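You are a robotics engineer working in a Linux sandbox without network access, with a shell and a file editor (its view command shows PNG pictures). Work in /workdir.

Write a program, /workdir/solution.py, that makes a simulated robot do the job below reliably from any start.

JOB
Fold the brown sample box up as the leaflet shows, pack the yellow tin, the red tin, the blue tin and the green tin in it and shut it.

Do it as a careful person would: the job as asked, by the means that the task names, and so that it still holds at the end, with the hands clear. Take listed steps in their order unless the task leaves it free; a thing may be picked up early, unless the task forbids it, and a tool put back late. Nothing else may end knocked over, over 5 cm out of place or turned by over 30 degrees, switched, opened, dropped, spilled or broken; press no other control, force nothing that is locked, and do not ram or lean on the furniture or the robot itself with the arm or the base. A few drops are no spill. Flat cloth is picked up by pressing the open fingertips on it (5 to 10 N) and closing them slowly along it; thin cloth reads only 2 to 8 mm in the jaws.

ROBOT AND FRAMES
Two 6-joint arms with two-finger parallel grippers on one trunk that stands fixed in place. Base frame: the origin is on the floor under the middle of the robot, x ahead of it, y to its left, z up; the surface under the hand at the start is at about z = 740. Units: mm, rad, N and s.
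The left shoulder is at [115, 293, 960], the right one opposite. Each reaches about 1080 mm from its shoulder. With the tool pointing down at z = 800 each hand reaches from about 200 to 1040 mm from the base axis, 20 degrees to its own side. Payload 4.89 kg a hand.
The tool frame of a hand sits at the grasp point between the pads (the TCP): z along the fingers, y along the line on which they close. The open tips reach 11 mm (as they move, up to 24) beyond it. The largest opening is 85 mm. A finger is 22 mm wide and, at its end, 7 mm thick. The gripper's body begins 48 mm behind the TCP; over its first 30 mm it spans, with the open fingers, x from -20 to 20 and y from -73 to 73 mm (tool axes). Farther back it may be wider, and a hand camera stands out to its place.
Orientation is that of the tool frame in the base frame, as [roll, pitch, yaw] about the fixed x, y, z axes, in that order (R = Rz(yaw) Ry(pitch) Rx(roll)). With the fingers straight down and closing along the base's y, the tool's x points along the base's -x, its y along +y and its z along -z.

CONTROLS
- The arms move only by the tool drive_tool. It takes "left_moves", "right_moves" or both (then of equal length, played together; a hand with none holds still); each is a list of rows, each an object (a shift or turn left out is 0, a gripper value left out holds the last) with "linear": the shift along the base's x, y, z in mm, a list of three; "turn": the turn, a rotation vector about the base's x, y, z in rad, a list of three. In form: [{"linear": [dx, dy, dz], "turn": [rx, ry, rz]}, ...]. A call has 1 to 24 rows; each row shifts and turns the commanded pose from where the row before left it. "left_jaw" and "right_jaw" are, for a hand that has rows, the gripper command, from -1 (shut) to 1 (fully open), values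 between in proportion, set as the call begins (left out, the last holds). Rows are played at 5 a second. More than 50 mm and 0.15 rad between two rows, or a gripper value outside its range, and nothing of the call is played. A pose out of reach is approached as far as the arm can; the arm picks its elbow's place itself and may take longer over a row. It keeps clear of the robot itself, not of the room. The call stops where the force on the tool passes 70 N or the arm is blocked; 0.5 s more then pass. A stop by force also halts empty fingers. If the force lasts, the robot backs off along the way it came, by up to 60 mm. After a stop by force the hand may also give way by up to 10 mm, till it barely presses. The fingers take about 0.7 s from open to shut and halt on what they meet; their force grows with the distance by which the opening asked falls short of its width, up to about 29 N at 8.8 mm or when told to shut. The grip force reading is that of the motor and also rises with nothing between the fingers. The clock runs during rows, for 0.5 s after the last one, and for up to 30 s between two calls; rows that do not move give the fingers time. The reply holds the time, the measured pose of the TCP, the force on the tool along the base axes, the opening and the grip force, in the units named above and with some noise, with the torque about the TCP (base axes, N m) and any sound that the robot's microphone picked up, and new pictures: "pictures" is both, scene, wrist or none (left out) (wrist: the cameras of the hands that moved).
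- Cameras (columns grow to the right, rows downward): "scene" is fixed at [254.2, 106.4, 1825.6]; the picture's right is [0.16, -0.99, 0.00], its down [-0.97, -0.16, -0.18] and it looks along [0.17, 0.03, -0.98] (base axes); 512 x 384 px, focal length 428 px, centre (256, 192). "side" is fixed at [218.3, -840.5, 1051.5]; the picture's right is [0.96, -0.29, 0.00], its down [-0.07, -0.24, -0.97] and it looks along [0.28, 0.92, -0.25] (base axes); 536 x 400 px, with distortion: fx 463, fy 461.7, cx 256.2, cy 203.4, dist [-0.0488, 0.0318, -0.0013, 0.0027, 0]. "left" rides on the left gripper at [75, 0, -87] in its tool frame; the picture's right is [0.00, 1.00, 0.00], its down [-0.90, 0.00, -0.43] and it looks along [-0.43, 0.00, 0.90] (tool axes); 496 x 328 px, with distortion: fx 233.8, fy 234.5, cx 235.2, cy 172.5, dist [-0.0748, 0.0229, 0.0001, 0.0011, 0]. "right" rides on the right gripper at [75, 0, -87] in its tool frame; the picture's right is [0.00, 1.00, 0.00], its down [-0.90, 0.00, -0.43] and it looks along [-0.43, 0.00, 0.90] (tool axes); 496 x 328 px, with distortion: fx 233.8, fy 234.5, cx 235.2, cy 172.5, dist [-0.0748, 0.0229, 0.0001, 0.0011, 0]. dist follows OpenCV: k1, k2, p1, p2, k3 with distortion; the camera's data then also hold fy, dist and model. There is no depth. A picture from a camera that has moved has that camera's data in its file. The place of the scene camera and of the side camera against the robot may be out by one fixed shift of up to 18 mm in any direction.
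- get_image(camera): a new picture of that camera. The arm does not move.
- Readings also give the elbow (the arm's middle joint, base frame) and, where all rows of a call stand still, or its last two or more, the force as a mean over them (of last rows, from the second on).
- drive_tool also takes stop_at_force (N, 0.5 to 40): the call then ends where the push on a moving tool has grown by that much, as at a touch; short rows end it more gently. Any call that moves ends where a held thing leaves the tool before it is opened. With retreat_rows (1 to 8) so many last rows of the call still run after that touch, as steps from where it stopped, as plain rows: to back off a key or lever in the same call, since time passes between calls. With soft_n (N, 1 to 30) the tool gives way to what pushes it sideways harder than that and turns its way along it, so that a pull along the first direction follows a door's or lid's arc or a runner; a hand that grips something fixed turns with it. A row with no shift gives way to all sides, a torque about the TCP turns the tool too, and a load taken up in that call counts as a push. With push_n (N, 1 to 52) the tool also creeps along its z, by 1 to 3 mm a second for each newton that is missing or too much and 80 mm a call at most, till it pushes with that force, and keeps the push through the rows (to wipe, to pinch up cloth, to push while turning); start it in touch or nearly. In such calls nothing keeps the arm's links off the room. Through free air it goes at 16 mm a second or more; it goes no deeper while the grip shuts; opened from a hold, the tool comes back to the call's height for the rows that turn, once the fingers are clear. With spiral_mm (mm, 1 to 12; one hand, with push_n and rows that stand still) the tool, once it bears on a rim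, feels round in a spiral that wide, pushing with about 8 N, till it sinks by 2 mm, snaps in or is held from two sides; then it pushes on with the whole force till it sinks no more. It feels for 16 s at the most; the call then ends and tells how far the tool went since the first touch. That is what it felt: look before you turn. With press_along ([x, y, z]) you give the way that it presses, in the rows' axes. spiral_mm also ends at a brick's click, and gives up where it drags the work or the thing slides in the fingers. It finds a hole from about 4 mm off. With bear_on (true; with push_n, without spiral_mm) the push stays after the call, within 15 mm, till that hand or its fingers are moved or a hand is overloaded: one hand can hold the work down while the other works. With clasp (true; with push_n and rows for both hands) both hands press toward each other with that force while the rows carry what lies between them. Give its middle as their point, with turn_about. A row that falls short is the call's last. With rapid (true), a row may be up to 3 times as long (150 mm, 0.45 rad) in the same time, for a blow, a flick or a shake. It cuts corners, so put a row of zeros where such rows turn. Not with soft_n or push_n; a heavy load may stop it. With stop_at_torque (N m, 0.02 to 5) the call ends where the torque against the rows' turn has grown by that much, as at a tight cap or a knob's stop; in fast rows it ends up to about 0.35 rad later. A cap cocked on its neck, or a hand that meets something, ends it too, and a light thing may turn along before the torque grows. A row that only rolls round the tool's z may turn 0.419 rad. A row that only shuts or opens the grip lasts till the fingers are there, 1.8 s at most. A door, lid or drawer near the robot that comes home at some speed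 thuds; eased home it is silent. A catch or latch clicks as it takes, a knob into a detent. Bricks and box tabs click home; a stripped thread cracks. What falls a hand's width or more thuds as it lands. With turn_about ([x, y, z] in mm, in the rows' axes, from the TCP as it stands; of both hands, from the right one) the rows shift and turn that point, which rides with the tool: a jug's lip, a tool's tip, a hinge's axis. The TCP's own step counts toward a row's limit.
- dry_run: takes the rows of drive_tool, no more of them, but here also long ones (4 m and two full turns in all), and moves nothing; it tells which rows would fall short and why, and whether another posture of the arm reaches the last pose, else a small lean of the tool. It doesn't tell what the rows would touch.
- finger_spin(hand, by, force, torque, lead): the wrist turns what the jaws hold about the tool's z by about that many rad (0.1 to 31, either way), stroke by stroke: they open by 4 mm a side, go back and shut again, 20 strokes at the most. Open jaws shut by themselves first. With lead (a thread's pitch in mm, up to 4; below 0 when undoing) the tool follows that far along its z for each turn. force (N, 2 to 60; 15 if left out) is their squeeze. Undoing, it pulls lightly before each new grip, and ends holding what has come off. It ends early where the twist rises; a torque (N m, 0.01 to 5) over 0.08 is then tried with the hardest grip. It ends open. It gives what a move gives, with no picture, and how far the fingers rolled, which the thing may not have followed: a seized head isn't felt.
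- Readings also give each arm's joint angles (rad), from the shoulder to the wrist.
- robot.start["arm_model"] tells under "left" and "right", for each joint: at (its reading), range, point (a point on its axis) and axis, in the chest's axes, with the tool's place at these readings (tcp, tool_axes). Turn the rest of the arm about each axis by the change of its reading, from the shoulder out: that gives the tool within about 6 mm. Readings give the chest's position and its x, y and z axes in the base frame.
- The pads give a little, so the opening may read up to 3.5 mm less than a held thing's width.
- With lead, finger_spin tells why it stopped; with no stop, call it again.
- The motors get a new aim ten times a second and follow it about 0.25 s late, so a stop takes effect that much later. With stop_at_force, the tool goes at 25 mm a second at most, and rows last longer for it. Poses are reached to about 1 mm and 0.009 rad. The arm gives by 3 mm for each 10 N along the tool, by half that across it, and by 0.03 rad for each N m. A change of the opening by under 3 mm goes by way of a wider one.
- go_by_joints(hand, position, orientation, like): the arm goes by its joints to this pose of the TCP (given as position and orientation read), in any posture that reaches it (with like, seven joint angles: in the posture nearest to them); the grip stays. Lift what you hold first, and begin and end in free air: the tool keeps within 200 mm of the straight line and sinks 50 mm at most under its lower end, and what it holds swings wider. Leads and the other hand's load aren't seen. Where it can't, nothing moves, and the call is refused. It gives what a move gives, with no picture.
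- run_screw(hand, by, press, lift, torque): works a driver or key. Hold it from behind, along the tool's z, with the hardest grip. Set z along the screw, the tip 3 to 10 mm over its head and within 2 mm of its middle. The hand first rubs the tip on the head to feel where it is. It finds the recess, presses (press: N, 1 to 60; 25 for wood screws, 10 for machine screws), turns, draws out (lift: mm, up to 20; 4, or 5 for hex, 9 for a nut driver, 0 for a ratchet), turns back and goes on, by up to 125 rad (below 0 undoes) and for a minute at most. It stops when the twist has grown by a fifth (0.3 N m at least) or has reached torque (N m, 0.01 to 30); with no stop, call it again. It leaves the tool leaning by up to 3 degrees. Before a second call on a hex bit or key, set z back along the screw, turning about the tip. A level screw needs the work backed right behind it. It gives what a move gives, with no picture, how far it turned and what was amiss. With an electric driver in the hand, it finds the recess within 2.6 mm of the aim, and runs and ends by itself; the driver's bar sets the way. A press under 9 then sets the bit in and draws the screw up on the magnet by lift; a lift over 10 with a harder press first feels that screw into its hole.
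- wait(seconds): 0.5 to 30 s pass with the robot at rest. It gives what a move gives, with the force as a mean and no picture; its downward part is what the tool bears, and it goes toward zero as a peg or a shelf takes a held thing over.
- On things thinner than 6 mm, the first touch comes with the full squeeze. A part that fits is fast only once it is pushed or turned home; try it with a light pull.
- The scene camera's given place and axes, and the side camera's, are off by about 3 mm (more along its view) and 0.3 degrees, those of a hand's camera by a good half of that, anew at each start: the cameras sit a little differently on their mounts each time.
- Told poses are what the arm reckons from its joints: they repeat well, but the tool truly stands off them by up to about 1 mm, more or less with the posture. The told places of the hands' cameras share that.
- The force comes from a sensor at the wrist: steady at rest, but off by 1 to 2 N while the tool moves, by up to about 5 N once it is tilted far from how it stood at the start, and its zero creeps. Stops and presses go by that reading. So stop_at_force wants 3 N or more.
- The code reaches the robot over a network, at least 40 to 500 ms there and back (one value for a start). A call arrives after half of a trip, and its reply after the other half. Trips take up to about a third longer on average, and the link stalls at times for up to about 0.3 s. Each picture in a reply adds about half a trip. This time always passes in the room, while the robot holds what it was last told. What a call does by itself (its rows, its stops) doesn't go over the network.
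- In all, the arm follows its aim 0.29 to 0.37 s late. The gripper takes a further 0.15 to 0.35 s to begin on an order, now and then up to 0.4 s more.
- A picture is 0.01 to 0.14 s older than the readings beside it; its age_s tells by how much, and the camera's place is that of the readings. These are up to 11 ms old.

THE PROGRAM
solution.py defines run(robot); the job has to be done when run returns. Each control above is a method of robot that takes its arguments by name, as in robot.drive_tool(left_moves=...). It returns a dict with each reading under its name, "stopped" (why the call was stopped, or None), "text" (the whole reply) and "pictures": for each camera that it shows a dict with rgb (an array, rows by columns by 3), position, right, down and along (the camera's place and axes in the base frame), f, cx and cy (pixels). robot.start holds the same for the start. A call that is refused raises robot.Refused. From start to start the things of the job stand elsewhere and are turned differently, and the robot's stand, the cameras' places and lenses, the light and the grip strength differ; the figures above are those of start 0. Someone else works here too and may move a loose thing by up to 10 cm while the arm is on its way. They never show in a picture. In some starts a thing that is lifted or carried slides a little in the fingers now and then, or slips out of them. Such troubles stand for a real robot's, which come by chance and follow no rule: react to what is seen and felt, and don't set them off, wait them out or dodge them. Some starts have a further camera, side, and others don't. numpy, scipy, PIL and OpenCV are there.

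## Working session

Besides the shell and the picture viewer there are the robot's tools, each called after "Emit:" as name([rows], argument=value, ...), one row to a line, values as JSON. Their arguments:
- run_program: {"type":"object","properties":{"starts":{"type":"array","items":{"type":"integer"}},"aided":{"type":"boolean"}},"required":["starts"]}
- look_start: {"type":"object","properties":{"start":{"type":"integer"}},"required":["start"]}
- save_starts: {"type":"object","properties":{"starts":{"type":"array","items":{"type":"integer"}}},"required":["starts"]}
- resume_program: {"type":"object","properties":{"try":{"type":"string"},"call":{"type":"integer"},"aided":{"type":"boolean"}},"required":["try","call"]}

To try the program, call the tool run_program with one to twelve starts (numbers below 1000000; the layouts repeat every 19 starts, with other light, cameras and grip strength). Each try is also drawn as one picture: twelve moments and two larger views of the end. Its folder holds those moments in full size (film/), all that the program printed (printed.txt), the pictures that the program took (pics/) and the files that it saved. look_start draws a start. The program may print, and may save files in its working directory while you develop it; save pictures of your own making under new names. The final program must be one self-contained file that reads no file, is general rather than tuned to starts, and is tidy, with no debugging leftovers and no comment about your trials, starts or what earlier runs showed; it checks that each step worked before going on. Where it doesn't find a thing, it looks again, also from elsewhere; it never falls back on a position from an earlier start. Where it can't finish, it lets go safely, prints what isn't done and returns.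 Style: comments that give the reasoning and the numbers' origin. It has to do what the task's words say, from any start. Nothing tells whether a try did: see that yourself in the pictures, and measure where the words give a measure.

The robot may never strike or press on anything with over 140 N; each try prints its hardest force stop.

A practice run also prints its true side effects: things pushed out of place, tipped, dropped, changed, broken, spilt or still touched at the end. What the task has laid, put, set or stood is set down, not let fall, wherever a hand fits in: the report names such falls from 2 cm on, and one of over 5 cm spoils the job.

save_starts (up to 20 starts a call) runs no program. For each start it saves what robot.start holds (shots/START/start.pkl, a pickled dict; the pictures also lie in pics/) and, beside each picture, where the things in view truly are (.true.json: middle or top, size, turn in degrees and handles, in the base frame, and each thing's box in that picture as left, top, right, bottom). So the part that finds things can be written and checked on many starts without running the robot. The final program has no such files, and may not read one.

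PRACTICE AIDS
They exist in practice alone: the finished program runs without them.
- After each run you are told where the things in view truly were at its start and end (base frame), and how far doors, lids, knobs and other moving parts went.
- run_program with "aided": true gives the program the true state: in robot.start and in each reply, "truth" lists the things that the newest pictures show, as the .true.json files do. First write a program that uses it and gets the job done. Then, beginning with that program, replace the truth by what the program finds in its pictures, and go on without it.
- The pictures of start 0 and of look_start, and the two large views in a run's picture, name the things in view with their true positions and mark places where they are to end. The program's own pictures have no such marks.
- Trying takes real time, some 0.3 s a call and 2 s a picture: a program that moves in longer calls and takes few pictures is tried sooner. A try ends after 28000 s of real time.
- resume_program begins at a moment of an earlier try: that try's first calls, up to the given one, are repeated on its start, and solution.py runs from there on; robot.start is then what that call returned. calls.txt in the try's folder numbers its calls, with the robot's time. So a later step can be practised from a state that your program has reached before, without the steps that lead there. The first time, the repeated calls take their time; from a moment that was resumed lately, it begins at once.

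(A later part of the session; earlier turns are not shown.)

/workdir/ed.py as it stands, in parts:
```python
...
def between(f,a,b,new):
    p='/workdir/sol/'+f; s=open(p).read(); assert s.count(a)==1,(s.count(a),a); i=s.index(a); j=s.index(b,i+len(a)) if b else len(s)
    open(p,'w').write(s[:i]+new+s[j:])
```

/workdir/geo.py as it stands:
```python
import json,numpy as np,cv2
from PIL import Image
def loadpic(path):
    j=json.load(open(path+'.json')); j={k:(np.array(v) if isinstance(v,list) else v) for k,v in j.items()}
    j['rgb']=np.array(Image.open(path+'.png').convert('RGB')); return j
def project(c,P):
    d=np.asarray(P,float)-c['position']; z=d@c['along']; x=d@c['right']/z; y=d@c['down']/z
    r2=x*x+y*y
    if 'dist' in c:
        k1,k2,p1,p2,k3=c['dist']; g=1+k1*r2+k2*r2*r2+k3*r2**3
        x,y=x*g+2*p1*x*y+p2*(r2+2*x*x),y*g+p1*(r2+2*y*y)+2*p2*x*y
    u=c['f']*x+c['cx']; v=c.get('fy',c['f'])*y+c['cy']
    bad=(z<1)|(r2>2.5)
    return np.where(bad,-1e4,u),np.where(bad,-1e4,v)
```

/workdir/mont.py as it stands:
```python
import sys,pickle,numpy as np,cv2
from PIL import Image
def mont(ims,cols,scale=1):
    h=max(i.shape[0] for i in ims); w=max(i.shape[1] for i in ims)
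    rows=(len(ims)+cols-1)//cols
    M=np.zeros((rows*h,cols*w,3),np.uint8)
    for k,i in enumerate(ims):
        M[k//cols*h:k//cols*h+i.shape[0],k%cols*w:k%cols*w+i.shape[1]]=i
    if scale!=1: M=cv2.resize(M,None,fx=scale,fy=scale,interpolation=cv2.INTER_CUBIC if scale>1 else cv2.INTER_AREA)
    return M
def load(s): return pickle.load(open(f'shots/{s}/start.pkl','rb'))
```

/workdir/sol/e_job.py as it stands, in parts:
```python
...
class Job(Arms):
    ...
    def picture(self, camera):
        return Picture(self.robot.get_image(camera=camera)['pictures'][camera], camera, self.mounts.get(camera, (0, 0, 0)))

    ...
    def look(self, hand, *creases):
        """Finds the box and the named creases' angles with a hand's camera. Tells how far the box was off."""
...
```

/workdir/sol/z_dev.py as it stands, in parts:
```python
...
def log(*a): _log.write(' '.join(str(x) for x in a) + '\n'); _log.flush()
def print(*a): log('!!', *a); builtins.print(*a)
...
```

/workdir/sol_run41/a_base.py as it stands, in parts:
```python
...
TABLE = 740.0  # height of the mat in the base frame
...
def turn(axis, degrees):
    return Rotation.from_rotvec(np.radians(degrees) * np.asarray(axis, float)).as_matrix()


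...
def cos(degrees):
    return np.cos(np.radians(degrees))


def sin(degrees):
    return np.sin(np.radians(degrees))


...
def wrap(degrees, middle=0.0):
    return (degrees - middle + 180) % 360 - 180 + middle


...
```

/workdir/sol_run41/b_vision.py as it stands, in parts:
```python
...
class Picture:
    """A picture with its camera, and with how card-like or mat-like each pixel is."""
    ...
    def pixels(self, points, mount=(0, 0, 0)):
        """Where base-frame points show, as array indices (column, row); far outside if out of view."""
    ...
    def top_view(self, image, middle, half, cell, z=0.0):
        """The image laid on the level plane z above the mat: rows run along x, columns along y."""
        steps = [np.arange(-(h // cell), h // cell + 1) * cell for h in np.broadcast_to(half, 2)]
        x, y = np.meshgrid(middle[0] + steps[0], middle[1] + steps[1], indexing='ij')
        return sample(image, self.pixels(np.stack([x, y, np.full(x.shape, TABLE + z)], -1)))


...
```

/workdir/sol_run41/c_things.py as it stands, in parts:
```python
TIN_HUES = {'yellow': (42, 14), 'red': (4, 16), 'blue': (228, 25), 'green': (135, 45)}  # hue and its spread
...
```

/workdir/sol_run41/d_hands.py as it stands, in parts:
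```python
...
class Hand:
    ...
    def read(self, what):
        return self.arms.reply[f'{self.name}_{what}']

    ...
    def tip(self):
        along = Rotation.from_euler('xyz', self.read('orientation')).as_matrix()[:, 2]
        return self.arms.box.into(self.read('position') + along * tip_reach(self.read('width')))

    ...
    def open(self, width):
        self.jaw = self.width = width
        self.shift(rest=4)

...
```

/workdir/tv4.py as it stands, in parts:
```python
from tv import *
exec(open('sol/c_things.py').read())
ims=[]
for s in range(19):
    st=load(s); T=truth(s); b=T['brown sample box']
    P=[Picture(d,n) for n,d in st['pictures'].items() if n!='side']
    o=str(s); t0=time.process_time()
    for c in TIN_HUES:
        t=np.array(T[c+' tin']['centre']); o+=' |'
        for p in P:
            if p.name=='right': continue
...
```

```bash
cd /workdir; cat > tset.py <<'E'
# labelled tin looks from the dev logs: picture path, kind, colour, true xy (base) where the log has it
import glob,re,numpy as np
def images(run):
    n=[int(l.split()[0]) for l in open(run+'/calls.txt') if 'get_image' in l]
    p=[f[:-4] for f in sorted(glob.glob(run+'/pics/*.png')) if not f.split('/')[-1].startswith('000_')]
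    assert len(n)==len(p),(run,len(n),len(p))
    return dict(zip(n,p))
E
python - <<'E'
from tset import *
from mont import *
ims=[]
for s,c in [(101,17),(105,17),(108,17),(100,10),(109,108),(109,110),(106,86),(109,4)]:
    I=images(f'runs/042_start{s}')
    if c not in I: print('no',s,c); continue
    i=np.array(Image.open(I[c]+'.png').convert('RGB')); cv2.putText(i,f'{s} #{c}',(2,12),0,.5,(255,0,0),1); ims.append(i)
Image.fromarray(mont(ims,3)).save('v/a.png')
E
grep -n "tins #\|miss #\|!!\|==" runs/042_start109/log.txt | sed -n '20,70p' | cut -c1-170
```

```text
45:  miss #42 blue 0.94 [0. 0.] T [  1.5   0.5 -14. ]
49:  miss #46 blue 0.91 [-1.5  3. ] T [ -1.  -1. -75.]
53:  miss #50 blue 0.91 [-1.5  1.5] T [ -1.  -1. -13.]
56:  miss #53 blue 0.96 [-1.5  1.5] T [ -1.  -1. -13.]
57:== 3 carry green (call 53, t 100)
58:  tins #54 scene red [-32.5 -39. ] err [ 0.5 13.  13. ]
60:  tins #56 left
62:  tins #58 left yellow [ 32. -24.] err [ 1. -2. 13.] red [-32.5 -24. ] err [ 0.5 -2.  13. ] blue [32. 24.] err [ 1. -1. 13.]
64:  tins #60 left yellow [ 33.5 -24. ] err [-0.5 -2.  13. ] red [-31. -24.] err [-1. -2. 13.] blue [33.5 25.5] err [-0.5 -2.5 13. ]
66:  tins #62 left
67:!! Trying to carry green: the green tin is not to be seen
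71:  tins #66 scene yellow [ 32. -39.] err [ 1. 13. 13.] red [-32.5 -39. ] err [ 0.5 13.  13. ] blue [33.5 10.5] err [-0.5 12.5 13. ] green [-133.  333.] err [-2.  9. 14.
73:  tins #68 left green [-133.  342.] err [-2.  0. 14.]
75:  miss #70 green 0.96 [0. 0.] T [  2.   0. -14.]
79:  miss #74 green 0.89 [-1.5  3. ] T [  0.  -1. -75.]
83:  miss #78 green 0.89 [-1.5  1.5] T [  0.  -2. -13.]
86:  miss #81 green 0.98 [-1.5  1.5] T [  0.  -2. -13.]
87:== 4 green to mat (call 81, t 153)
88:  tins #82 scene
90:  tins #84 left
92:  tins #86 left yellow [ 32. -24.] err [ 1. -2. 13.] red [-32.5 -24. ] err [ 0.5 -2.  13. ] blue [32. 24.] err [ 1. -1. 13.] green [-32.5  25.5] err [ 0.5 -1.5 13. ]
94:  tins #88 left yellow [ 35. -27.] err [-2.  1. 13.] red [-31.  -28.5] err [-1.   2.5 13. ] green [-29.5  22.5] err [-2.5  1.5 13. ]
96:  miss #90 green 0.96 [1.5 0. ] T [  2.5  -1.5 -13. ]
100:  miss #94 green 0.90 [0.  1.5] T [  0.  -2. -73.]
104:  miss #98 green 0.76 [-1.5  1.5] T [ -1.  -1. -13.]
107:  miss #101 green 0.89 [-1.5 -1.5] T [  0.  -3. -10.]
108:== 5 green back (call 101, t 191)
109:  tins #102 scene yellow [ 32. -39.] err [ 1. 13. 13.] red [-32.5 -39. ] err [ 0.5 13.  13. ] blue [33.5 10.5] err [-0.5 12.5 13. ]
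111:  tins #104 left green [188.    7.5] err [ 2.  -4.5 10. ]
113:  tins #106 left green [191.   3.] err [-1.  0. 10.]
115:  miss #108 green 0.46 [ 0. 21.] T [ 21.  68. -10.]
117:  tins #110 left
118:!! Trying to green back: the green tin is not where it was seen
122:  tins #114 scene yellow [ 32. -39.] err [ 1. 13. 13.] red [-32.5 -39. ] err [ 0.5 13.  13. ] blue [33.5 10.5] err [-0.5 12.5 13. ]
124:  tins #116 left
126:  tins #118 left yellow [ 32. -24.] err [ 1. -2. 13.] red [-31. -24.] err [-1. -2. 13.] blue [32. 24.] err [ 1. -1. 13.] green [168.5 -61.5] err [ 1.5 -3.5 10. ]
128:  tins #120 left green [171.5 -64.5] err [-1.5 -0.5 10. ]
130:  miss #122 green 0.87 [1.5 0. ] T [  1.5   0.5 -10. ]
134:  miss #126 green 0.89 [-1.5 -1.5] T [  0.  -2. -70.]
138:  miss #130 green 0.92 [-1.5  1.5] T [  0.  -1. -13.]
141:  miss #133 green 0.96 [-1.5  1.5] T [  0.  -1. -13.]
143:!! done
```

View /workdir/v/a.png

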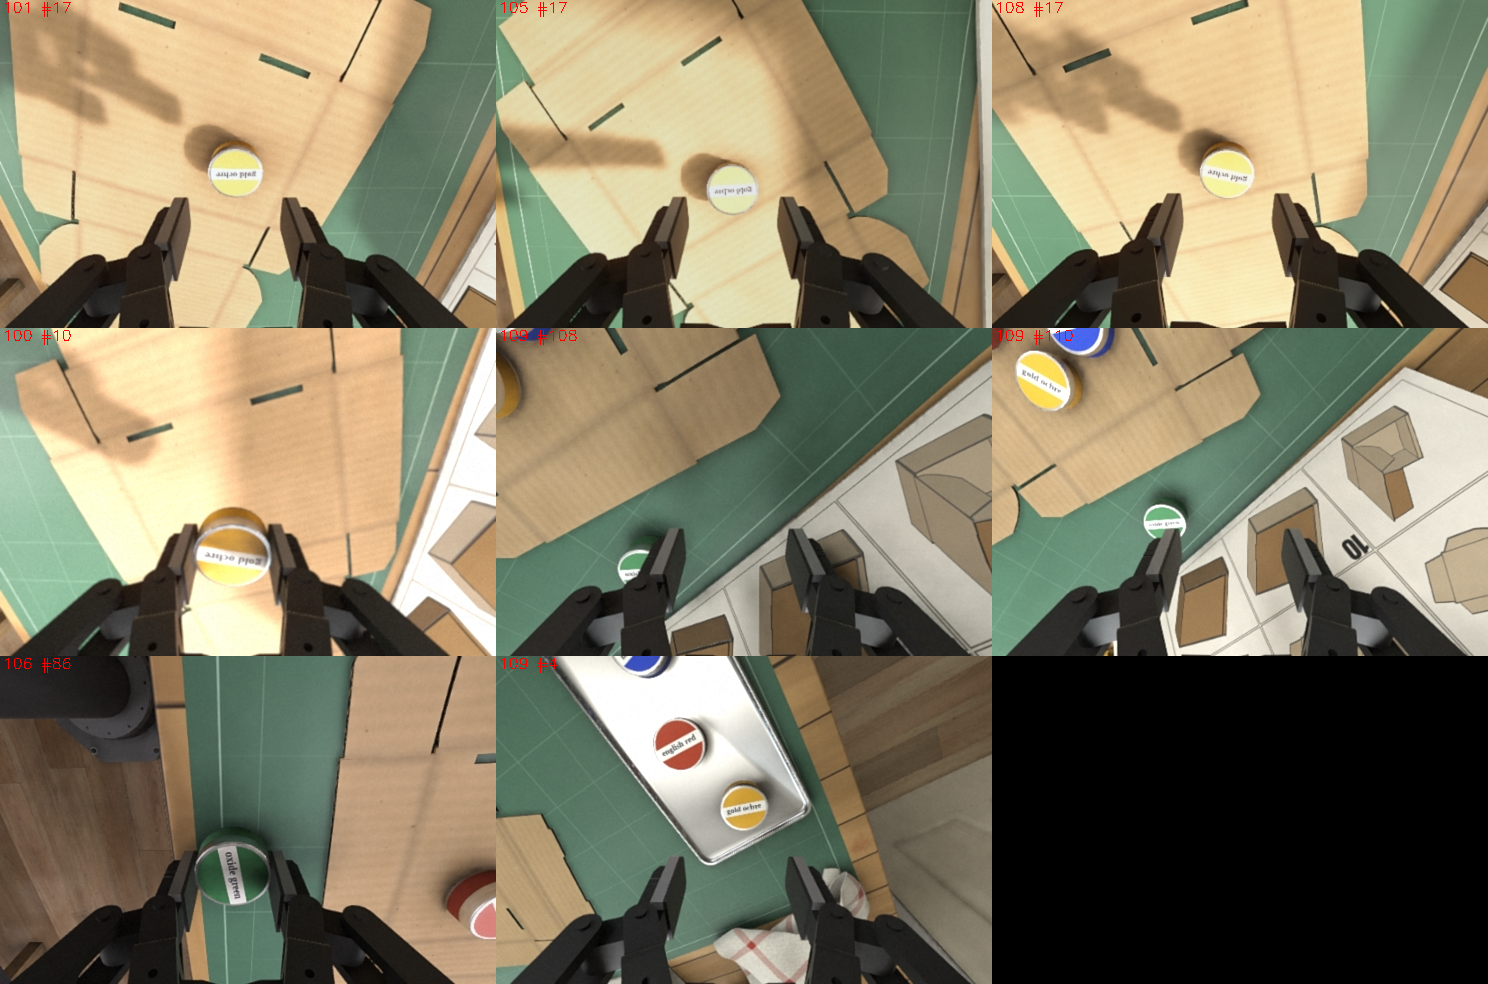

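```bash
cd /workdir; ls shots | tr '\n' ' '; cat > tset.py <<'E'
# labelled tin looks -> v/tset.pkl : dict(data, mount, tag, truth={colour:(x,y,ztop)}, near=(colour) for close looks)
import glob,re,json,pickle,numpy as np
from geo import loadpic
def images(run):
    n=[int(l.split()[0]) for l in open(run+'/calls.txt') if 'get_image' in l]
    p=[f[:-4] for f in sorted(glob.glob(run+'/pics/*.png')) if not f.split('/')[-1].startswith('000_')]
    assert len(n)==len(p),(run,len(n),len(p))
    return dict(zip(n,p))
def vec(s): return np.array([float(x) for x in s.split()])
if __name__=='__main__':
    S=[]
    for run in sorted(glob.glob('runs/042_*')):
        s=int(run.split('start')[1]); I=images(run)
        T={t['name']:t for t in json.load(open(f'shots/{s%19}/pics/000_scene.true.json'))['things']}
        o=np.array([*T['brown sample box']['centre'][:2],740.])
        ev=[]; tip=None; held=None
        for l in open(run+'/log.txt'):
            m=re.match(r'#(\d+) .*\|l \[([^\]]*)\]',l)
            if m: tip=vec(m[2])
            m=re.match(r'\s+miss #(\d+) (\w+) ([\d.]+) \[([^\]]*)\] T \[([^\]]*)\]',l)
            if m:
                t=vec(m[5]); ev.append((int(m[1]),'miss',{m[2]:o+np.array([*(tip[:2]-t[:2]),-t[2]+10])},o+[tip[0],tip[1],0]))
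            m=re.match(r'\s+tins #(\d+) (\w+)(.*)',l)
            if m:
                ev.append((int(m[1]),m[2],{c:o+np.array([*vec(a),0])+vec(e)+[0,0,10] for c,a,e in re.findall(r'(\w+) \[([^\]]*)\] err \[([^\]]*)\]',m[3])},None))
        for k,(n,kind,tr,spot) in enumerate(ev):
            if kind=='miss': S.append(dict(path=I[n],tag=f'{s}#{n}',kind='close',truth=tr,spot=spot)); continue
            full=dict(tr)
            for c in ('yellow','red','blue','green'):
                if c in full: continue
                nxt=[e[2][c] for e in ev[k:] if c in e[2]]; prv=[e[2][c] for e in ev[:k] if c in e[2]]
                full[c]=(nxt or prv[::-1])[0]
            S.append(dict(path=I[n],tag=f'{s}#{n}',kind=kind,truth=full))
    for f in sorted(glob.glob('shots/*/pics/000_scene.true.json')+glob.glob('shots/*/pics/000_left.true.json')):
        T={t['name']:t for t in json.load(open(f))['things'] if t['name'].endswith(' tin')}
        S.append(dict(path=f[:-10],tag='shot'+f.split('/')[1],kind='scene' if 'scene' in f else 'left',truth={k[:-4]:np.array(t['centre'])+[0,0,10] for k,t in T.items()}))
    for f in sorted(glob.glob('runs/041*/look*.pkl')+glob.glob('runs/03[2-5]*/look*.pkl')):
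        d=pickle.load(open(f,'rb')); n=int(re.findall(r'look(\d+)',f)[0])
        T={k[:-4]:np.array(v['centre'])+[0,0,10] for k,v in d['T'].items() if k.endswith(' tin') and v['at']>=n-1}
        if (T and n>290) or n%4==0: S.append(dict(path=f,tag=f[5:8]+'_'+f.split('start')[1].split('/')[0]+f'#{n}',kind='look',truth=T))
    pickle.dump(S,open('v/tset.pkl','wb')); print(len(S),{k:sum(s['kind']==k for s in S) for k in ('close','scene','left','look')})
E
python tset.py; nproc; python -c "import cv2;print(cv2.__version__)"
```

```text
0 1 10 11 12 13 14 15 16 17 18 2 3 4 5 6 7 8 9 936 {'close': 247, 'scene': 82, 'left': 138, 'look': 469}
2
4.12.0
```

```bash
cd /workdir; cat > tt2.py <<'E'
import pickle,sys,numpy as np,time
from multiprocessing import Pool
exec(open('sol/a_base.py').read()+open('sol/b_vision.py').read())
from geo import loadpic
cv2.setNumThreads(1)
HUES={'yellow': (48, 16), 'red': (4, 16), 'blue': (228, 25), 'green': (135, 45)}
OLD={'yellow': (42, 14), 'red': (4, 16), 'blue': (228, 25), 'green': (135, 45)}
cell=1.5
x, y = np.mgrid[-15:16, -15:16] * cell
lids = [cv2.GaussianBlur(((np.hypot(x, y) < 18) & (np.abs(x * cos(a) + y * sin(a)) > 5.5)).astype(np.float32), (0, 0), 1.2) for a in range(0, 180, 15)]
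def masked(img,R,sig=0.8,floor=0.02):
    m=(np.hypot(x,y)<R).astype(np.float32); m/=m.sum()
    f=lambda i,k:cv2.matchTemplate(i,k.astype(np.float32),cv2.TM_CCORR)
    mean=f(img,m); sd=np.sqrt(np.maximum(f(img*img,m)-mean**2,0)+floor**2)
    out=[]
    for a in range(0,180,15):
        t=cv2.GaussianBlur(((np.hypot(x, y) < 17.5) & (np.abs(x * cos(a) + y * sin(a)) > 5.5)).astype(np.float32), (0, 0), sig)
        t=t-(t*m).sum(); t/=np.sqrt((t*t*m).sum()); out.append(f(img,t*m))
    return np.max(out,0)/sd
def maps(p,c,middle,half,top):
    hue, sat, val = np.moveaxis(cv2.cvtColor(p.rgb / 255, cv2.COLOR_RGB2HSV), 2, 0)
    o={}
    for key,H in (('old',OLD),('new',HUES)):
        if key=='new' and c!='yellow': o['new']=o['old']; continue
        w,sp=H[c]; st=sat*np.clip(1.5-np.abs(wrap(hue-w))/sp,0,1)*(val>.15)
        view=p.top_view(st,middle,half,cell,top); vivid=p.top_view((st*val)**1.5,middle,half,cell,top)
        g=np.clip(cv2.blur(view,(21,21))[15:-15,15:-15]/.12,0,1)
        o[key]=np.max([cv2.matchTemplate(vivid,l,cv2.TM_CCOEFF_NORMED) for l in lids],0)*g
    o['m20']=masked(view,20.5)*g
    return o
def load(s):
    if s['path'].endswith('.pkl'):
        data,name,m=pickle.load(open(s['path'],'rb'))['pics'][0]; return Picture(data,name,m)
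    return Picture(loadpic(s['path']),s['kind'])
def one(s):
    p=load(s); R=[]; scene=p.name=='scene'
    for c in ([*s['truth']] if s['kind']=='close' else HUES):
        t=s['truth'].get(c)
        if s['kind']=='close': middle,half,top=s['spot'],np.array([50,50]),(t[2]-740)
        else:
            middle,half,top=np.array([480,-50]),np.array([320,520]),23
            if not scene: middle,half=p.place[:2]+p.axes[2,:2]*(p.place[2]-740),np.array([240,240])
        M=maps(p,c,middle,half,top); sh=M['old'].shape
        g=middle[:2]+(np.moveaxis(np.indices(sh),0,2)-np.array(sh)//2)*cell
        d=np.linalg.norm(g-t[:2],axis=2) if t is not None else np.full(sh,999.)
        near=d<(22 if scene else 7); seen=False
        if t is not None and near.any():
            u=p.pixels(t+np.array([[22,0,0],[-22,0,0],[0,22,0],[0,-22,0]])); seen=(u>0).all() and (u<p.mat.shape[::-1]).all()
        M['mix']=(M['new']+M['m20'])/2; M['max']=np.maximum(M['new'],M['m20'])
        R.append(dict(tag=s['tag'],kind='scene' if scene else s['kind'],c=c,t=t,hit={k:float(v[near].max()) for k,v in M.items()} if seen else None,
                      false={k:float(v[d>34].max()) if (d>34).any() else 0 for k,v in M.items()}))
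    return R
if __name__=='__main__':
    S=pickle.load(open('v/tset.pkl','rb'))
    with Pool(2) as P: R=sum(P.map(one,S,8),[])
    pickle.dump(R,open('v/tres.pkl','wb'))
E
time python tt2.py; cat > tt3.py <<'E'
import pickle,numpy as np
R=pickle.load(open('v/tres.pkl','rb'))
for c in ('yellow','red','blue','green'):
  for kinds in (('close',),('scene',),('left','look')):
    r=[x for x in R if x['c']==c and x['kind'] in kinds]; h=[x for x in r if x['hit']]
    print(c,kinds[0],len(h),len(r))
    for k in r[0]['false']:
        print('   %-4s'%k,'hit',np.percentile([x['hit'][k] for x in h],[0,5,10,25,50]).round(2),'false',np.percentile([x['false'][k] for x in r],[50,90,99,100]).round(2))
E
python tt3.py
```

```text
yellow close 42 42
   old  hit [-0.18 -0.07  0.76  0.81  0.88] false [0.05 0.25 0.41 0.43]
   new  hit [-0.14  0.71  0.76  0.81  0.9 ] false [0.   0.22 0.4  0.48]
   m20  hit [0.15 0.86 0.89 0.91 0.92] false [0.2  0.29 0.35 0.35]
   mix  hit [-0.02  0.8   0.83  0.86  0.91] false [0.09 0.23 0.35 0.4 ]
   max  hit [0.15 0.86 0.89 0.91 0.93] false [0.2  0.29 0.42 0.48]
yellow scene 82 82
   old  hit [0.   0.02 0.1  0.23 0.88] false [0.64 0.67 0.69 0.71]
   new  hit [0.   0.01 0.04 0.22 0.9 ] false [0.65 0.67 0.69 0.69]
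   m20  hit [0.   0.   0.06 0.2  0.83] false [0.61 0.66 0.68 0.68]
   mix  hit [0.   0.   0.06 0.2  0.86] false [0.55 0.58 0.63 0.65]
   max  hit [0.   0.01 0.08 0.28 0.9 ] false [0.65 0.67 0.69 0.69]
yellow left 231 607
   old  hit [-0.17 -0.    0.03  0.38  0.93] false [0.59 0.63 0.68 0.74]
   new  hit [-0.11  0.    0.05  0.38  0.95] false [0.58 0.63 0.68 0.76]
   m20  hit [0.   0.01 0.14 0.43 0.91] false [0.5  0.6  0.65 0.71]
   mix  hit [-0.02  0.    0.08  0.41  0.93] false [0.49 0.54 0.58 0.65]
   max  hit [0.   0.01 0.14 0.48 0.95] false [0.59 0.64 0.69 0.76]
red close 40 40
   old  hit [0.78 0.8  0.82 0.87 0.93] false [-0.    0.04  0.07  0.08]
   new  hit [0.78 0.8  0.82 0.87 0.93] false [-0.    0.04  0.07  0.08]
   m20  hit [0.88 0.9  0.91 0.92 0.94] false [0.06 0.21 0.3  0.32]
   mix  hit [0.85 0.86 0.86 0.91 0.93] false [0.02 0.1  0.13 0.13]
   max  hit [0.88 0.9  0.91 0.93 0.95] false [0.06 0.21 0.3  0.32]
red scene 82 82
   old  hit [0.   0.   0.   0.2  0.94] false [0.47 0.56 0.58 0.59]
   new  hit [0.   0.   0.   0.2  0.94] false [0.47 0.56 0.58 0.59]
   m20  hit [0.   0.   0.   0.14 0.89] false [0.41 0.47 0.5  0.51]
   mix  hit [0.   0.   0.   0.16 0.91] false [0.44 0.52 0.53 0.55]
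   max  hit [0.   0.   0.   0.2  0.94] false [0.47 0.56 0.58 0.59]
red left 207 607
   old  hit [0.   0.   0.   0.33 0.96] false [0.14 0.52 0.58 0.66]
   new  hit [0.   0.   0.   0.33 0.96] false [0.14 0.52 0.58 0.66]
   m20  hit [0.   0.   0.   0.41 0.92] false [0.15 0.45 0.58 0.63]
   mix  hit [0.   0.   0.   0.37 0.94] false [0.13 0.48 0.53 0.62]
   max  hit [0.   0.   0.   0.41 0.96] false [0.18 0.52 0.61 0.66]
blue close 40 40
   old  hit [0.74 0.8  0.84 0.9  0.92] false [-0.    0.    0.05  0.06]
   new  hit [0.74 0.8  0.84 0.9  0.92] false [-0.    0.    0.05  0.06]
   m20  hit [0.89 0.9  0.9  0.92 0.93] false [0.03 0.17 0.27 0.29]
   mix  hit [0.82 0.85 0.87 0.9  0.93] false [0.   0.08 0.1  0.1 ]
   max  hit [0.9  0.9  0.91 0.92 0.94] false [0.03 0.17 0.27 0.29]
blue scene 82 82
   old  hit [0.   0.   0.   0.35 0.92] false [0.52 0.58 0.61 0.61]
   new  hit [0.   0.   0.   0.35 0.92] false [0.52 0.58 0.61 0.61]
   m20  hit [0.   0.   0.   0.29 0.91] false [0.4  0.47 0.49 0.5 ]
   mix  hit [0.   0.   0.   0.31 0.92] false [0.44 0.5  0.51 0.51]
   max  hit [0.   0.   0.   0.36 0.92] false [0.52 0.58 0.61 0.61]
blue left 202 607
   old  hit [0.   0.   0.   0.8  0.95] false [0.01 0.41 0.54 0.57]
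   new  hit [0.   0.   0.   0.8  0.95] false [0.01 0.41 0.54 0.57]
   m20  hit [0.   0.   0.   0.75 0.94] false [0.02 0.35 0.57 0.64]
   mix  hit [0.   0.   0.   0.77 0.95] false [0.01 0.33 0.52 0.58]
   max  hit [0.   0.   0.   0.8  0.95] false [0.03 0.41 0.57 0.64]
green close 122 125
   old  hit [0.6  0.72 0.76 0.83 0.9 ] false [0.   0.18 0.35 0.46]
   new  hit [0.6  0.72 0.76 0.83 0.9 ] false [0.   0.18 0.35 0.46]
   m20  hit [0.84 0.89 0.9  0.92 0.93] false [0.03 0.28 0.37 0.4 ]
   mix  hit [0.72 0.81 0.83 0.87 0.92] false [0.01 0.22 0.33 0.38]
   max  hit [0.84 0.89 0.9  0.92 0.93] false [0.03 0.29 0.39 0.46]
green scene 82 82
   old  hit [0.   0.   0.   0.09 0.92] false [0.59 0.64 0.66 0.66]
   new  hit [0.   0.   0.   0.09 0.92] false [0.59 0.64 0.66 0.66]
   m20  hit [0.   0.   0.   0.07 0.88] false [0.43 0.48 0.54 0.62]
   mix  hit [0.   0.   0.   0.08 0.91] false [0.48 0.52 0.54 0.55]
   max  hit [0.   0.   0.   0.11 0.92] false [0.59 0.64 0.66 0.66]
green left 188 607
   old  hit [0.   0.   0.   0.6  0.95] false [0.51 0.59 0.64 0.69]
   new  hit [0.   0.   0.   0.6  0.95] false [0.51 0.59 0.64 0.69]
   m20  hit [0.   0.   0.   0.49 0.93] false [0.37 0.44 0.59 0.61]
   mix  hit [0.   0.   0.   0.54 0.94] false [0.42 0.49 0.55 0.59]
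   max  hit [0.   0.   0.   0.6  0.95] false [0.51 0.59 0.64 0.69]
real	1m54.277s
user	3m34.325s
sys	0m10.936s
```

```bash
cd /workdir; cat > tt4.py <<'E'
import pickle,numpy as np,sys
from tt2 import *
from mont import *
R=pickle.load(open('v/tres.pkl','rb')); S={s['tag']+s['kind']:s for s in pickle.load(open('v/tset.pkl','rb'))}
sel=[r for r in R if r['hit'] and (r['kind']=='close' and r['hit']['m20']<.85 or r['kind']!='close' and .5<r['hit']['max'] and r['hit']['m20']<.8)]
ims=[]
for r in sel:
    s=S.get(r['tag']+r['kind']) or S[r['tag']+'look']; p=load(s); u=p.pixels(r['t']).astype(int)
    w=16 if r['kind']=='scene' else 40
    i=np.pad(np.asarray(p.data['rgb']),((w,w),(w,w),(0,0)))[u[1]:u[1]+2*w,u[0]:u[0]+2*w]
    i=cv2.resize(i,(130,130),interpolation=cv2.INTER_CUBIC); i=np.pad(i,((26,0),(0,0),(0,0)))
    cv2.putText(i,r['tag']+r['c'][0],(2,10),0,.38,(255,255,255),1); cv2.putText(i,'%.2f %.2f'%(r['hit']['new'],r['hit']['m20']),(2,22),0,.38,(255,255,0),1); ims.append(i)
print(len(ims)); Image.fromarray(mont(ims[:77],11)).save('v/a.png')
E
python tt4.py
```

```text
Traceback (most recent call last):
  File "/workdir/tt4.py", line 8, in <module>
    s=S.get(r['tag']+r['kind']) or S[r['tag']+'look']; p=load(s); u=p.pixels(r['t']).astype(int)
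                                                         ~~~~^^^
  File "/workdir/mont.py", line 11, in load
    def load(s): return pickle.load(open(f'shots/{s}/start.pkl','rb'))
                                    ~~~~^^^^^^^^^^^^^^^^^^^^^^^^^^^^^
FileNotFoundError: [Errno 2] No such file or directory: "shots/{'path': 'runs/042_start100/pics/021_scene', 'tag': '100#18', 'kind': 'scene', 'truth': {'red': array([453., 277., 764.]), 'blue': array([516., 243., 764.]), 'yellow': array([587., -86., 763.]), 'green': array([587., 241., 764.])}}/start.pkl"
```

View /workdir/v/a.png

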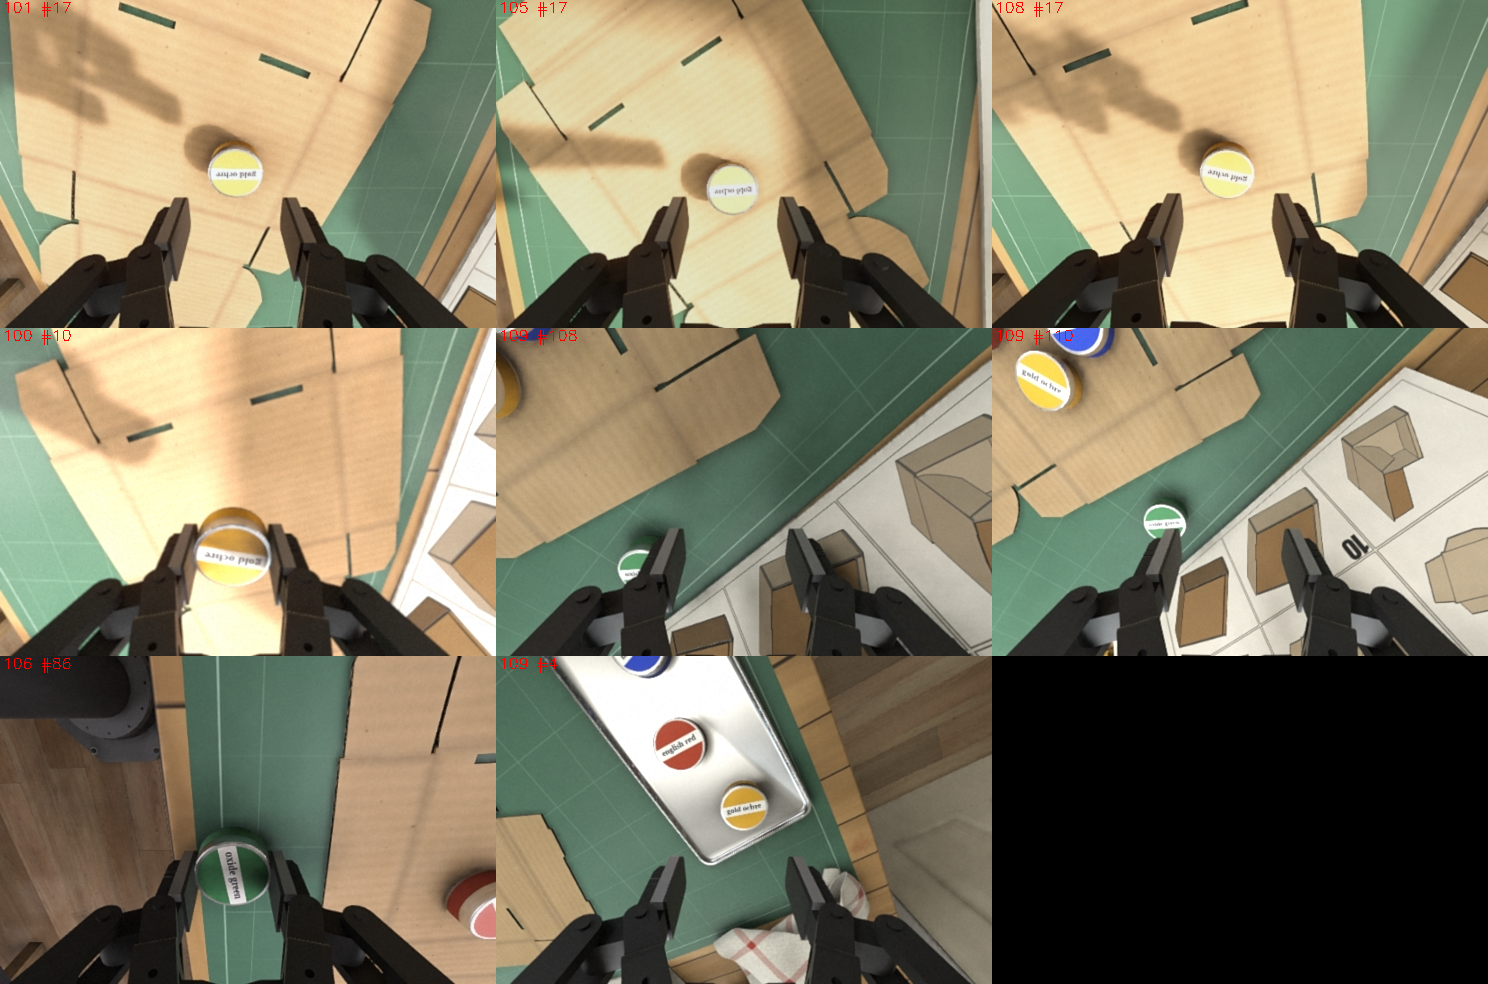

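```bash
cd /workdir; sed -i 's/^from mont import \*/from mont import mont,Image/' tt4.py; python tt4.py
```

```text
79
```

View /workdir/v/a.png

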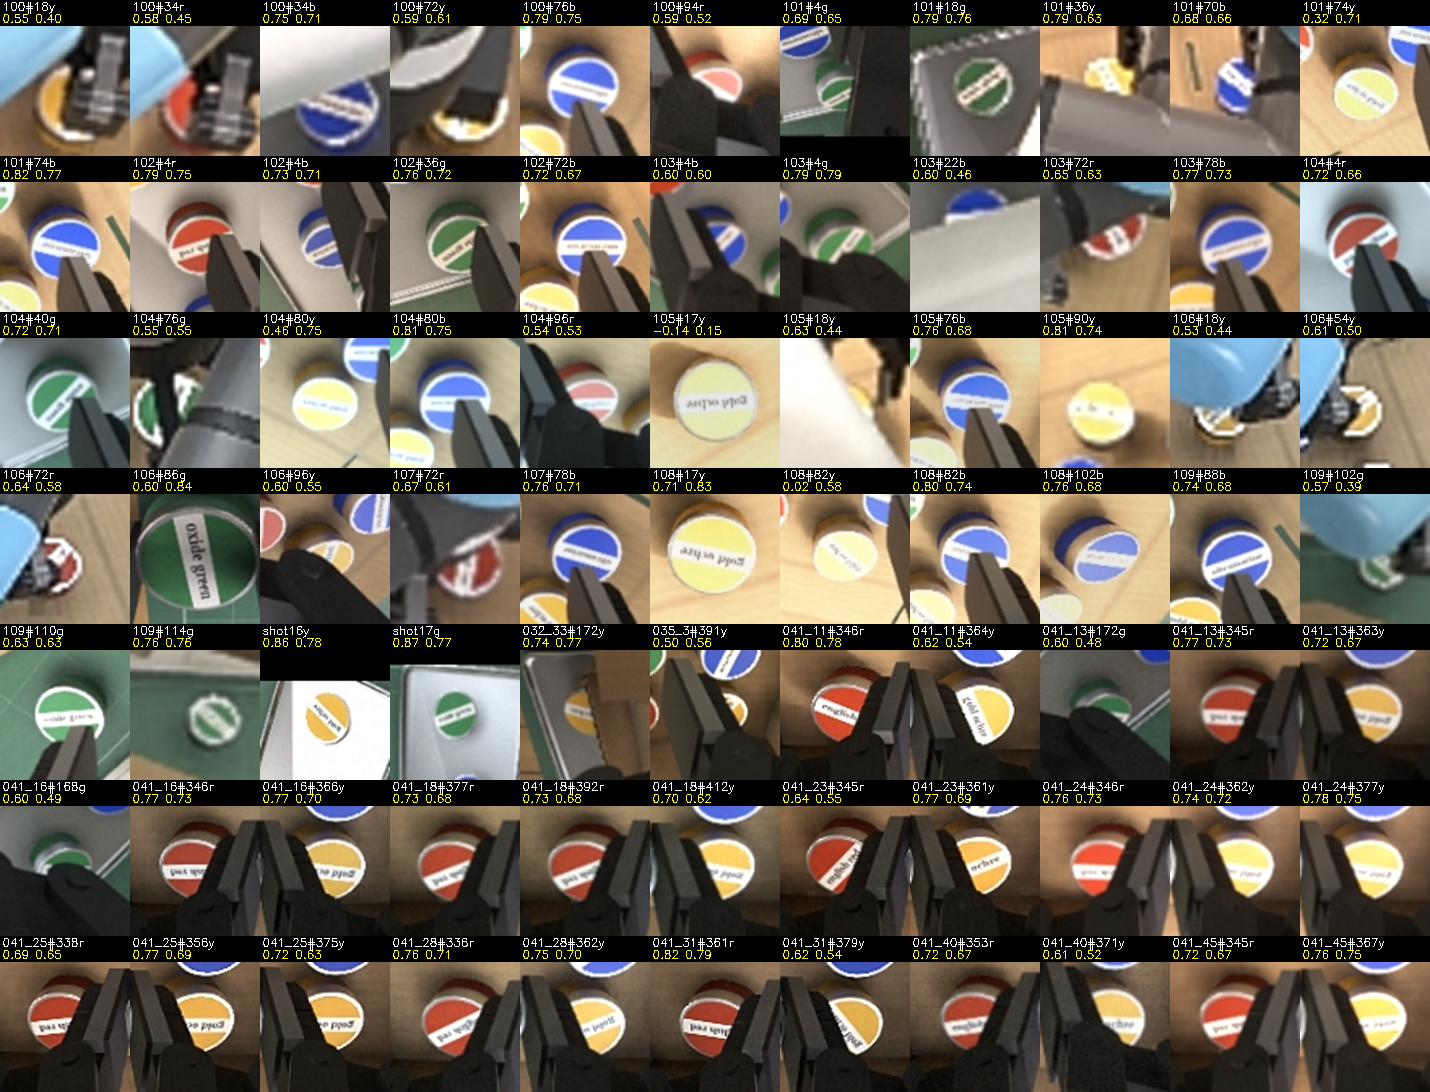

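```bash
cd /workdir; cat ed.py; python - <<'E'
from ed import *
between('c_things.py',"TIN_HUES = {","class Mat:",'''TIN_HUES = {'yellow': (50, 18), 'red': (4, 16), 'blue': (228, 25), 'green': (135, 45)}  # hue and its spread; glare turns yellow to lemon
TIN_TOP = 23.0  # a tin is 20 high and stands on the tray (4), in the box (2.6) or on the mat
TIN_CELL = 1.5


def match_lid(view, radius):
    """How well a top view correlates, within the radius round each place, with a tin's lid at its best turn.

    The lid is a coloured disc of radius 18 with a white stripe 11 wide across it.
    """
    x, y = np.mgrid[-15:16, -15:16] * TIN_CELL
    window = np.hypot(x, y) < radius

    def mean(image, weight=1):
        return cv2.matchTemplate(image, (weight * window / window.sum()).astype(np.float32), cv2.TM_CCORR)

    lids = [cv2.GaussianBlur(1.0 * (np.hypot(x, y) < 17.7) * (np.abs(x * cos(a) + y * sin(a)) > 5.5), (0, 0), 1) for a in range(0, 180, 15)]
    best = np.max([mean(view, (lid - lid[window].mean()) / lid[window].std()) for lid in lids], 0)
    return best / np.sqrt(np.abs(mean(view ** 2) - mean(view) ** 2) + 5e-5)


def find_tin(picture, colour, middle, half, top=TIN_TOP):
    """The best match for a tin's lid near middle, as (score, place in the base frame); 1 is a perfect score."""
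    hue, saturation, value = np.moveaxis(cv2.cvtColor(picture.rgb / 255, cv2.COLOR_RGB2HSV), 2, 0)
    wanted, spread = TIN_HUES[colour]
    strength = saturation * np.clip(1.5 - np.abs(wrap(hue - wanted)) / spread, 0, 1) * (value > 0.15)
    view, vivid = (picture.top_view(image, middle, half, TIN_CELL, top) for image in (strength, (strength * value) ** 1.5))
    # Within its metal rim a lid looks the same on any ground, even on its own hue. From afar the rim
    # is lost, and the lid shows by being more vivid than the ground.
    scores = (match_lid(view, 20.5) + match_lid(vivid, 26)) / 2
    scores *= np.clip(cv2.blur(view, (21, 21))[15:-15, 15:-15] / 0.12, 0, 1)  # a faint tint is no tin
    index = np.array(np.unravel_index(scores.argmax(), scores.shape))
    return scores.max(), np.array([*(middle[:2] + (index - np.array(scores.shape) // 2) * TIN_CELL), TABLE])


''')
E
sed -n 1,45p sol/c_things.py | cut -c1-100 | tail -12
python - <<'E'
s=open('/workdir/tt2.py').read()
a=s.index("def maps("); b=s.index("def load(")
s=s[:a]+'''exec(open('sol/c_things.py').read())
def maps(p,c,middle,half,top):
    hue, saturation, value = np.moveaxis(cv2.cvtColor(p.rgb / 255, cv2.COLOR_RGB2HSV), 2, 0)
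    wanted, spread = TIN_HUES[c]
    strength = saturation * np.clip(1.5 - np.abs(wrap(hue - wanted)) / spread, 0, 1) * (value > 0.15)
    view, vivid = (p.top_view(image, middle, half, TIN_CELL, top) for image in (strength, (strength * value) ** 1.5))
    g=np.clip(cv2.blur(view, (21, 21))[15:-15, 15:-15] / 0.12, 0, 1)
    return dict(m20=match_lid(view,20.5)*g,new=match_lid(vivid,26)*g)
'''+s[b:].replace("M['old']","M['new']")
open('/workdir/tt2.py','w').write(s)
E
python tt2.py; python tt3.py | grep -v " max "; python - <<'E'
import pickle
R=pickle.load(open('/workdir/v/tres.pkl','rb'))
for r in R:
    if r['tag']+r['c'][0] in '105#17y 101#17y 108#17y 101#74y 108#82y 104#80y 101#18g 109#114g shot16y shot17g 106#86g 109#110g'.split() and r['hit']: print(r['tag'],r['kind'],{k:round(v,2) for k,v in r['hit'].items()})
E
```

```text
def rep(f,*pairs):
    p='/workdir/sol/'+f; s=open(p).read()
    for a,b in zip(pairs[::2],pairs[1::2]):
        assert s.count(a)==1,(s.count(a),a); s=s.replace(a,b)
    open(p,'w').write(s)
def between(f,a,b,new):
    p='/workdir/sol/'+f; s=open(p).read(); assert s.count(a)==1,(s.count(a),a); i=s.index(a); j=s.index(b,i+len(a)) if b else len(s)
    open(p,'w').write(s[:i]+new+s[j:])
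    index = np.array(np.unravel_index(scores.argmax(), scores.shape))
    return scores.max(), np.array([*(middle[:2] + (index - np.array(scores.shape) // 2) * TIN_CELL),


class Mat:
    """How far each place on the mat is from its edge and from other things than the box."""

    MIDDLE, HALF, CELL = np.array([500.0, -150.0]), np.array([400, 650]), 5

    def __init__(self, pictures, frame, shape):
        green = np.any([p.top_view(p.mat, self.MIDDLE, self.HALF, self.CELL) > 0.5 for p in pictures
        green = cv2.morphologyEx(green, cv2.MORPH_OPEN, np.ones((2, 2)))
yellow close 42 42
   m20  hit [0.49 0.9  0.9  0.91 0.92] false [0.21 0.33 0.38 0.39]
   new  hit [0.07 0.76 0.77 0.83 0.9 ] false [0.03 0.2  0.37 0.44]
   mix  hit [0.23 0.83 0.84 0.87 0.91] false [0.12 0.2  0.36 0.4 ]
yellow scene 82 82
   m20  hit [0.   0.01 0.1  0.28 0.86] false [0.65 0.7  0.73 0.75]
   new  hit [0.   0.   0.02 0.18 0.87] false [0.56 0.64 0.65 0.65]
   mix  hit [0.   0.   0.06 0.17 0.85] false [0.53 0.57 0.61 0.65]
yellow left 231 607
   m20  hit [0.   0.02 0.18 0.45 0.93] false [0.55 0.65 0.69 0.74]
   new  hit [-0.06  0.    0.04  0.45  0.95] false [0.51 0.57 0.62 0.71]
   mix  hit [0.   0.01 0.1  0.42 0.94] false [0.47 0.53 0.6  0.65]
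red close 40 40
   m20  hit [0.88 0.91 0.91 0.92 0.94] false [0.07 0.22 0.31 0.33]
   new  hit [0.77 0.8  0.81 0.86 0.93] false [-0.    0.03  0.06  0.06]
   mix  hit [0.85 0.85 0.86 0.9  0.93] false [0.02 0.11 0.14 0.15]
red scene 82 82
   m20  hit [0.   0.   0.   0.2  0.91] false [0.42 0.49 0.51 0.53]
   new  hit [0.   0.   0.   0.05 0.92] false [0.45 0.53 0.54 0.54]
   mix  hit [0.   0.   0.   0.13 0.91] false [0.43 0.51 0.52 0.54]
red left 207 607
   m20  hit [0.   0.   0.   0.42 0.94] false [0.16 0.47 0.61 0.66]
   new  hit [0.   0.   0.   0.32 0.96] false [0.04 0.48 0.54 0.55]
   mix  hit [0.   0.   0.   0.37 0.95] false [0.09 0.47 0.52 0.57]
blue close 40 40
   m20  hit [0.9  0.9  0.91 0.92 0.93] false [0.03 0.17 0.29 0.3 ]
   new  hit [0.73 0.79 0.83 0.89 0.92] false [-0.    0.    0.04  0.05]
   mix  hit [0.82 0.85 0.87 0.9  0.93] false [0.   0.08 0.12 0.12]
blue scene 82 82
   m20  hit [0.   0.   0.   0.32 0.92] false [0.45 0.53 0.56 0.57]
   new  hit [0.   0.   0.   0.3  0.91] false [0.44 0.53 0.55 0.57]
   mix  hit [0.   0.   0.   0.31 0.91] false [0.43 0.5  0.52 0.52]
blue left 202 607
   m20  hit [0.   0.   0.   0.76 0.94] false [0.03 0.36 0.6  0.66]
   new  hit [0.   0.   0.   0.79 0.95] false [0.   0.33 0.5  0.53]
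   mix  hit [0.   0.   0.   0.77 0.95] false [0.01 0.32 0.52 0.57]
green close 122 125
   m20  hit [0.85 0.89 0.9  0.92 0.93] false [0.03 0.31 0.41 0.42]
   new  hit [0.59 0.71 0.74 0.8  0.88] false [0.   0.16 0.32 0.37]
   mix  hit [0.72 0.81 0.83 0.86 0.91] false [0.01 0.23 0.34 0.36]
green scene 82 82
   m20  hit [0.   0.   0.   0.11 0.91] false [0.46 0.51 0.58 0.66]
   new  hit [0.   0.   0.   0.03 0.83] false [0.46 0.5  0.54 0.54]
   mix  hit [0.   0.   0.   0.07 0.87] false [0.44 0.47 0.5  0.51]
green left 188 607
   m20  hit [0.   0.   0.   0.5  0.94] false [0.4  0.46 0.63 0.65]
   new  hit [0.   0.   0.   0.58 0.92] false [0.41 0.48 0.55 0.61]
   mix  hit [0.   0.   0.   0.53 0.93] false [0.39 0.45 0.53 0.6 ]
101#17 close {'m20': 0.91, 'new': 0.89, 'mix': 0.9, 'max': 0.91}
101#18 scene {'m20': 0.78, 'new': 0.68, 'mix': 0.73, 'max': 0.78}
101#74 left {'m20': 0.85, 'new': 0.69, 'mix': 0.77, 'max': 0.85}
104#80 left {'m20': 0.93, 'new': 0.8, 'mix': 0.86, 'max': 0.93}
105#17 close {'m20': 0.49, 'new': 0.07, 'mix': 0.23, 'max': 0.49}
106#86 close {'m20': 0.85, 'new': 0.59, 'mix': 0.72, 'max': 0.85}
108#17 close {'m20': 0.9, 'new': 0.83, 'mix': 0.87, 'max': 0.9}
108#82 left {'m20': 0.79, 'new': 0.34, 'mix': 0.55, 'max': 0.79}
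109#110 left {'m20': 0.63, 'new': 0.63, 'mix': 0.63, 'max': 0.63}
109#114 scene {'m20': 0.82, 'new': 0.63, 'mix': 0.73, 'max': 0.82}
shot16 left {'m20': 0.8, 'new': 0.85, 'mix': 0.82, 'max': 0.85}
shot16 scene {'m20': 0.95, 'new': 0.96, 'mix': 0.95, 'max': 0.96}
shot17 left {'m20': 0.78, 'new': 0.84, 'mix': 0.81, 'max': 0.84}
shot17 scene {'m20': 0.91, 'new': 0.81, 'mix': 0.86, 'max': 0.91}
```

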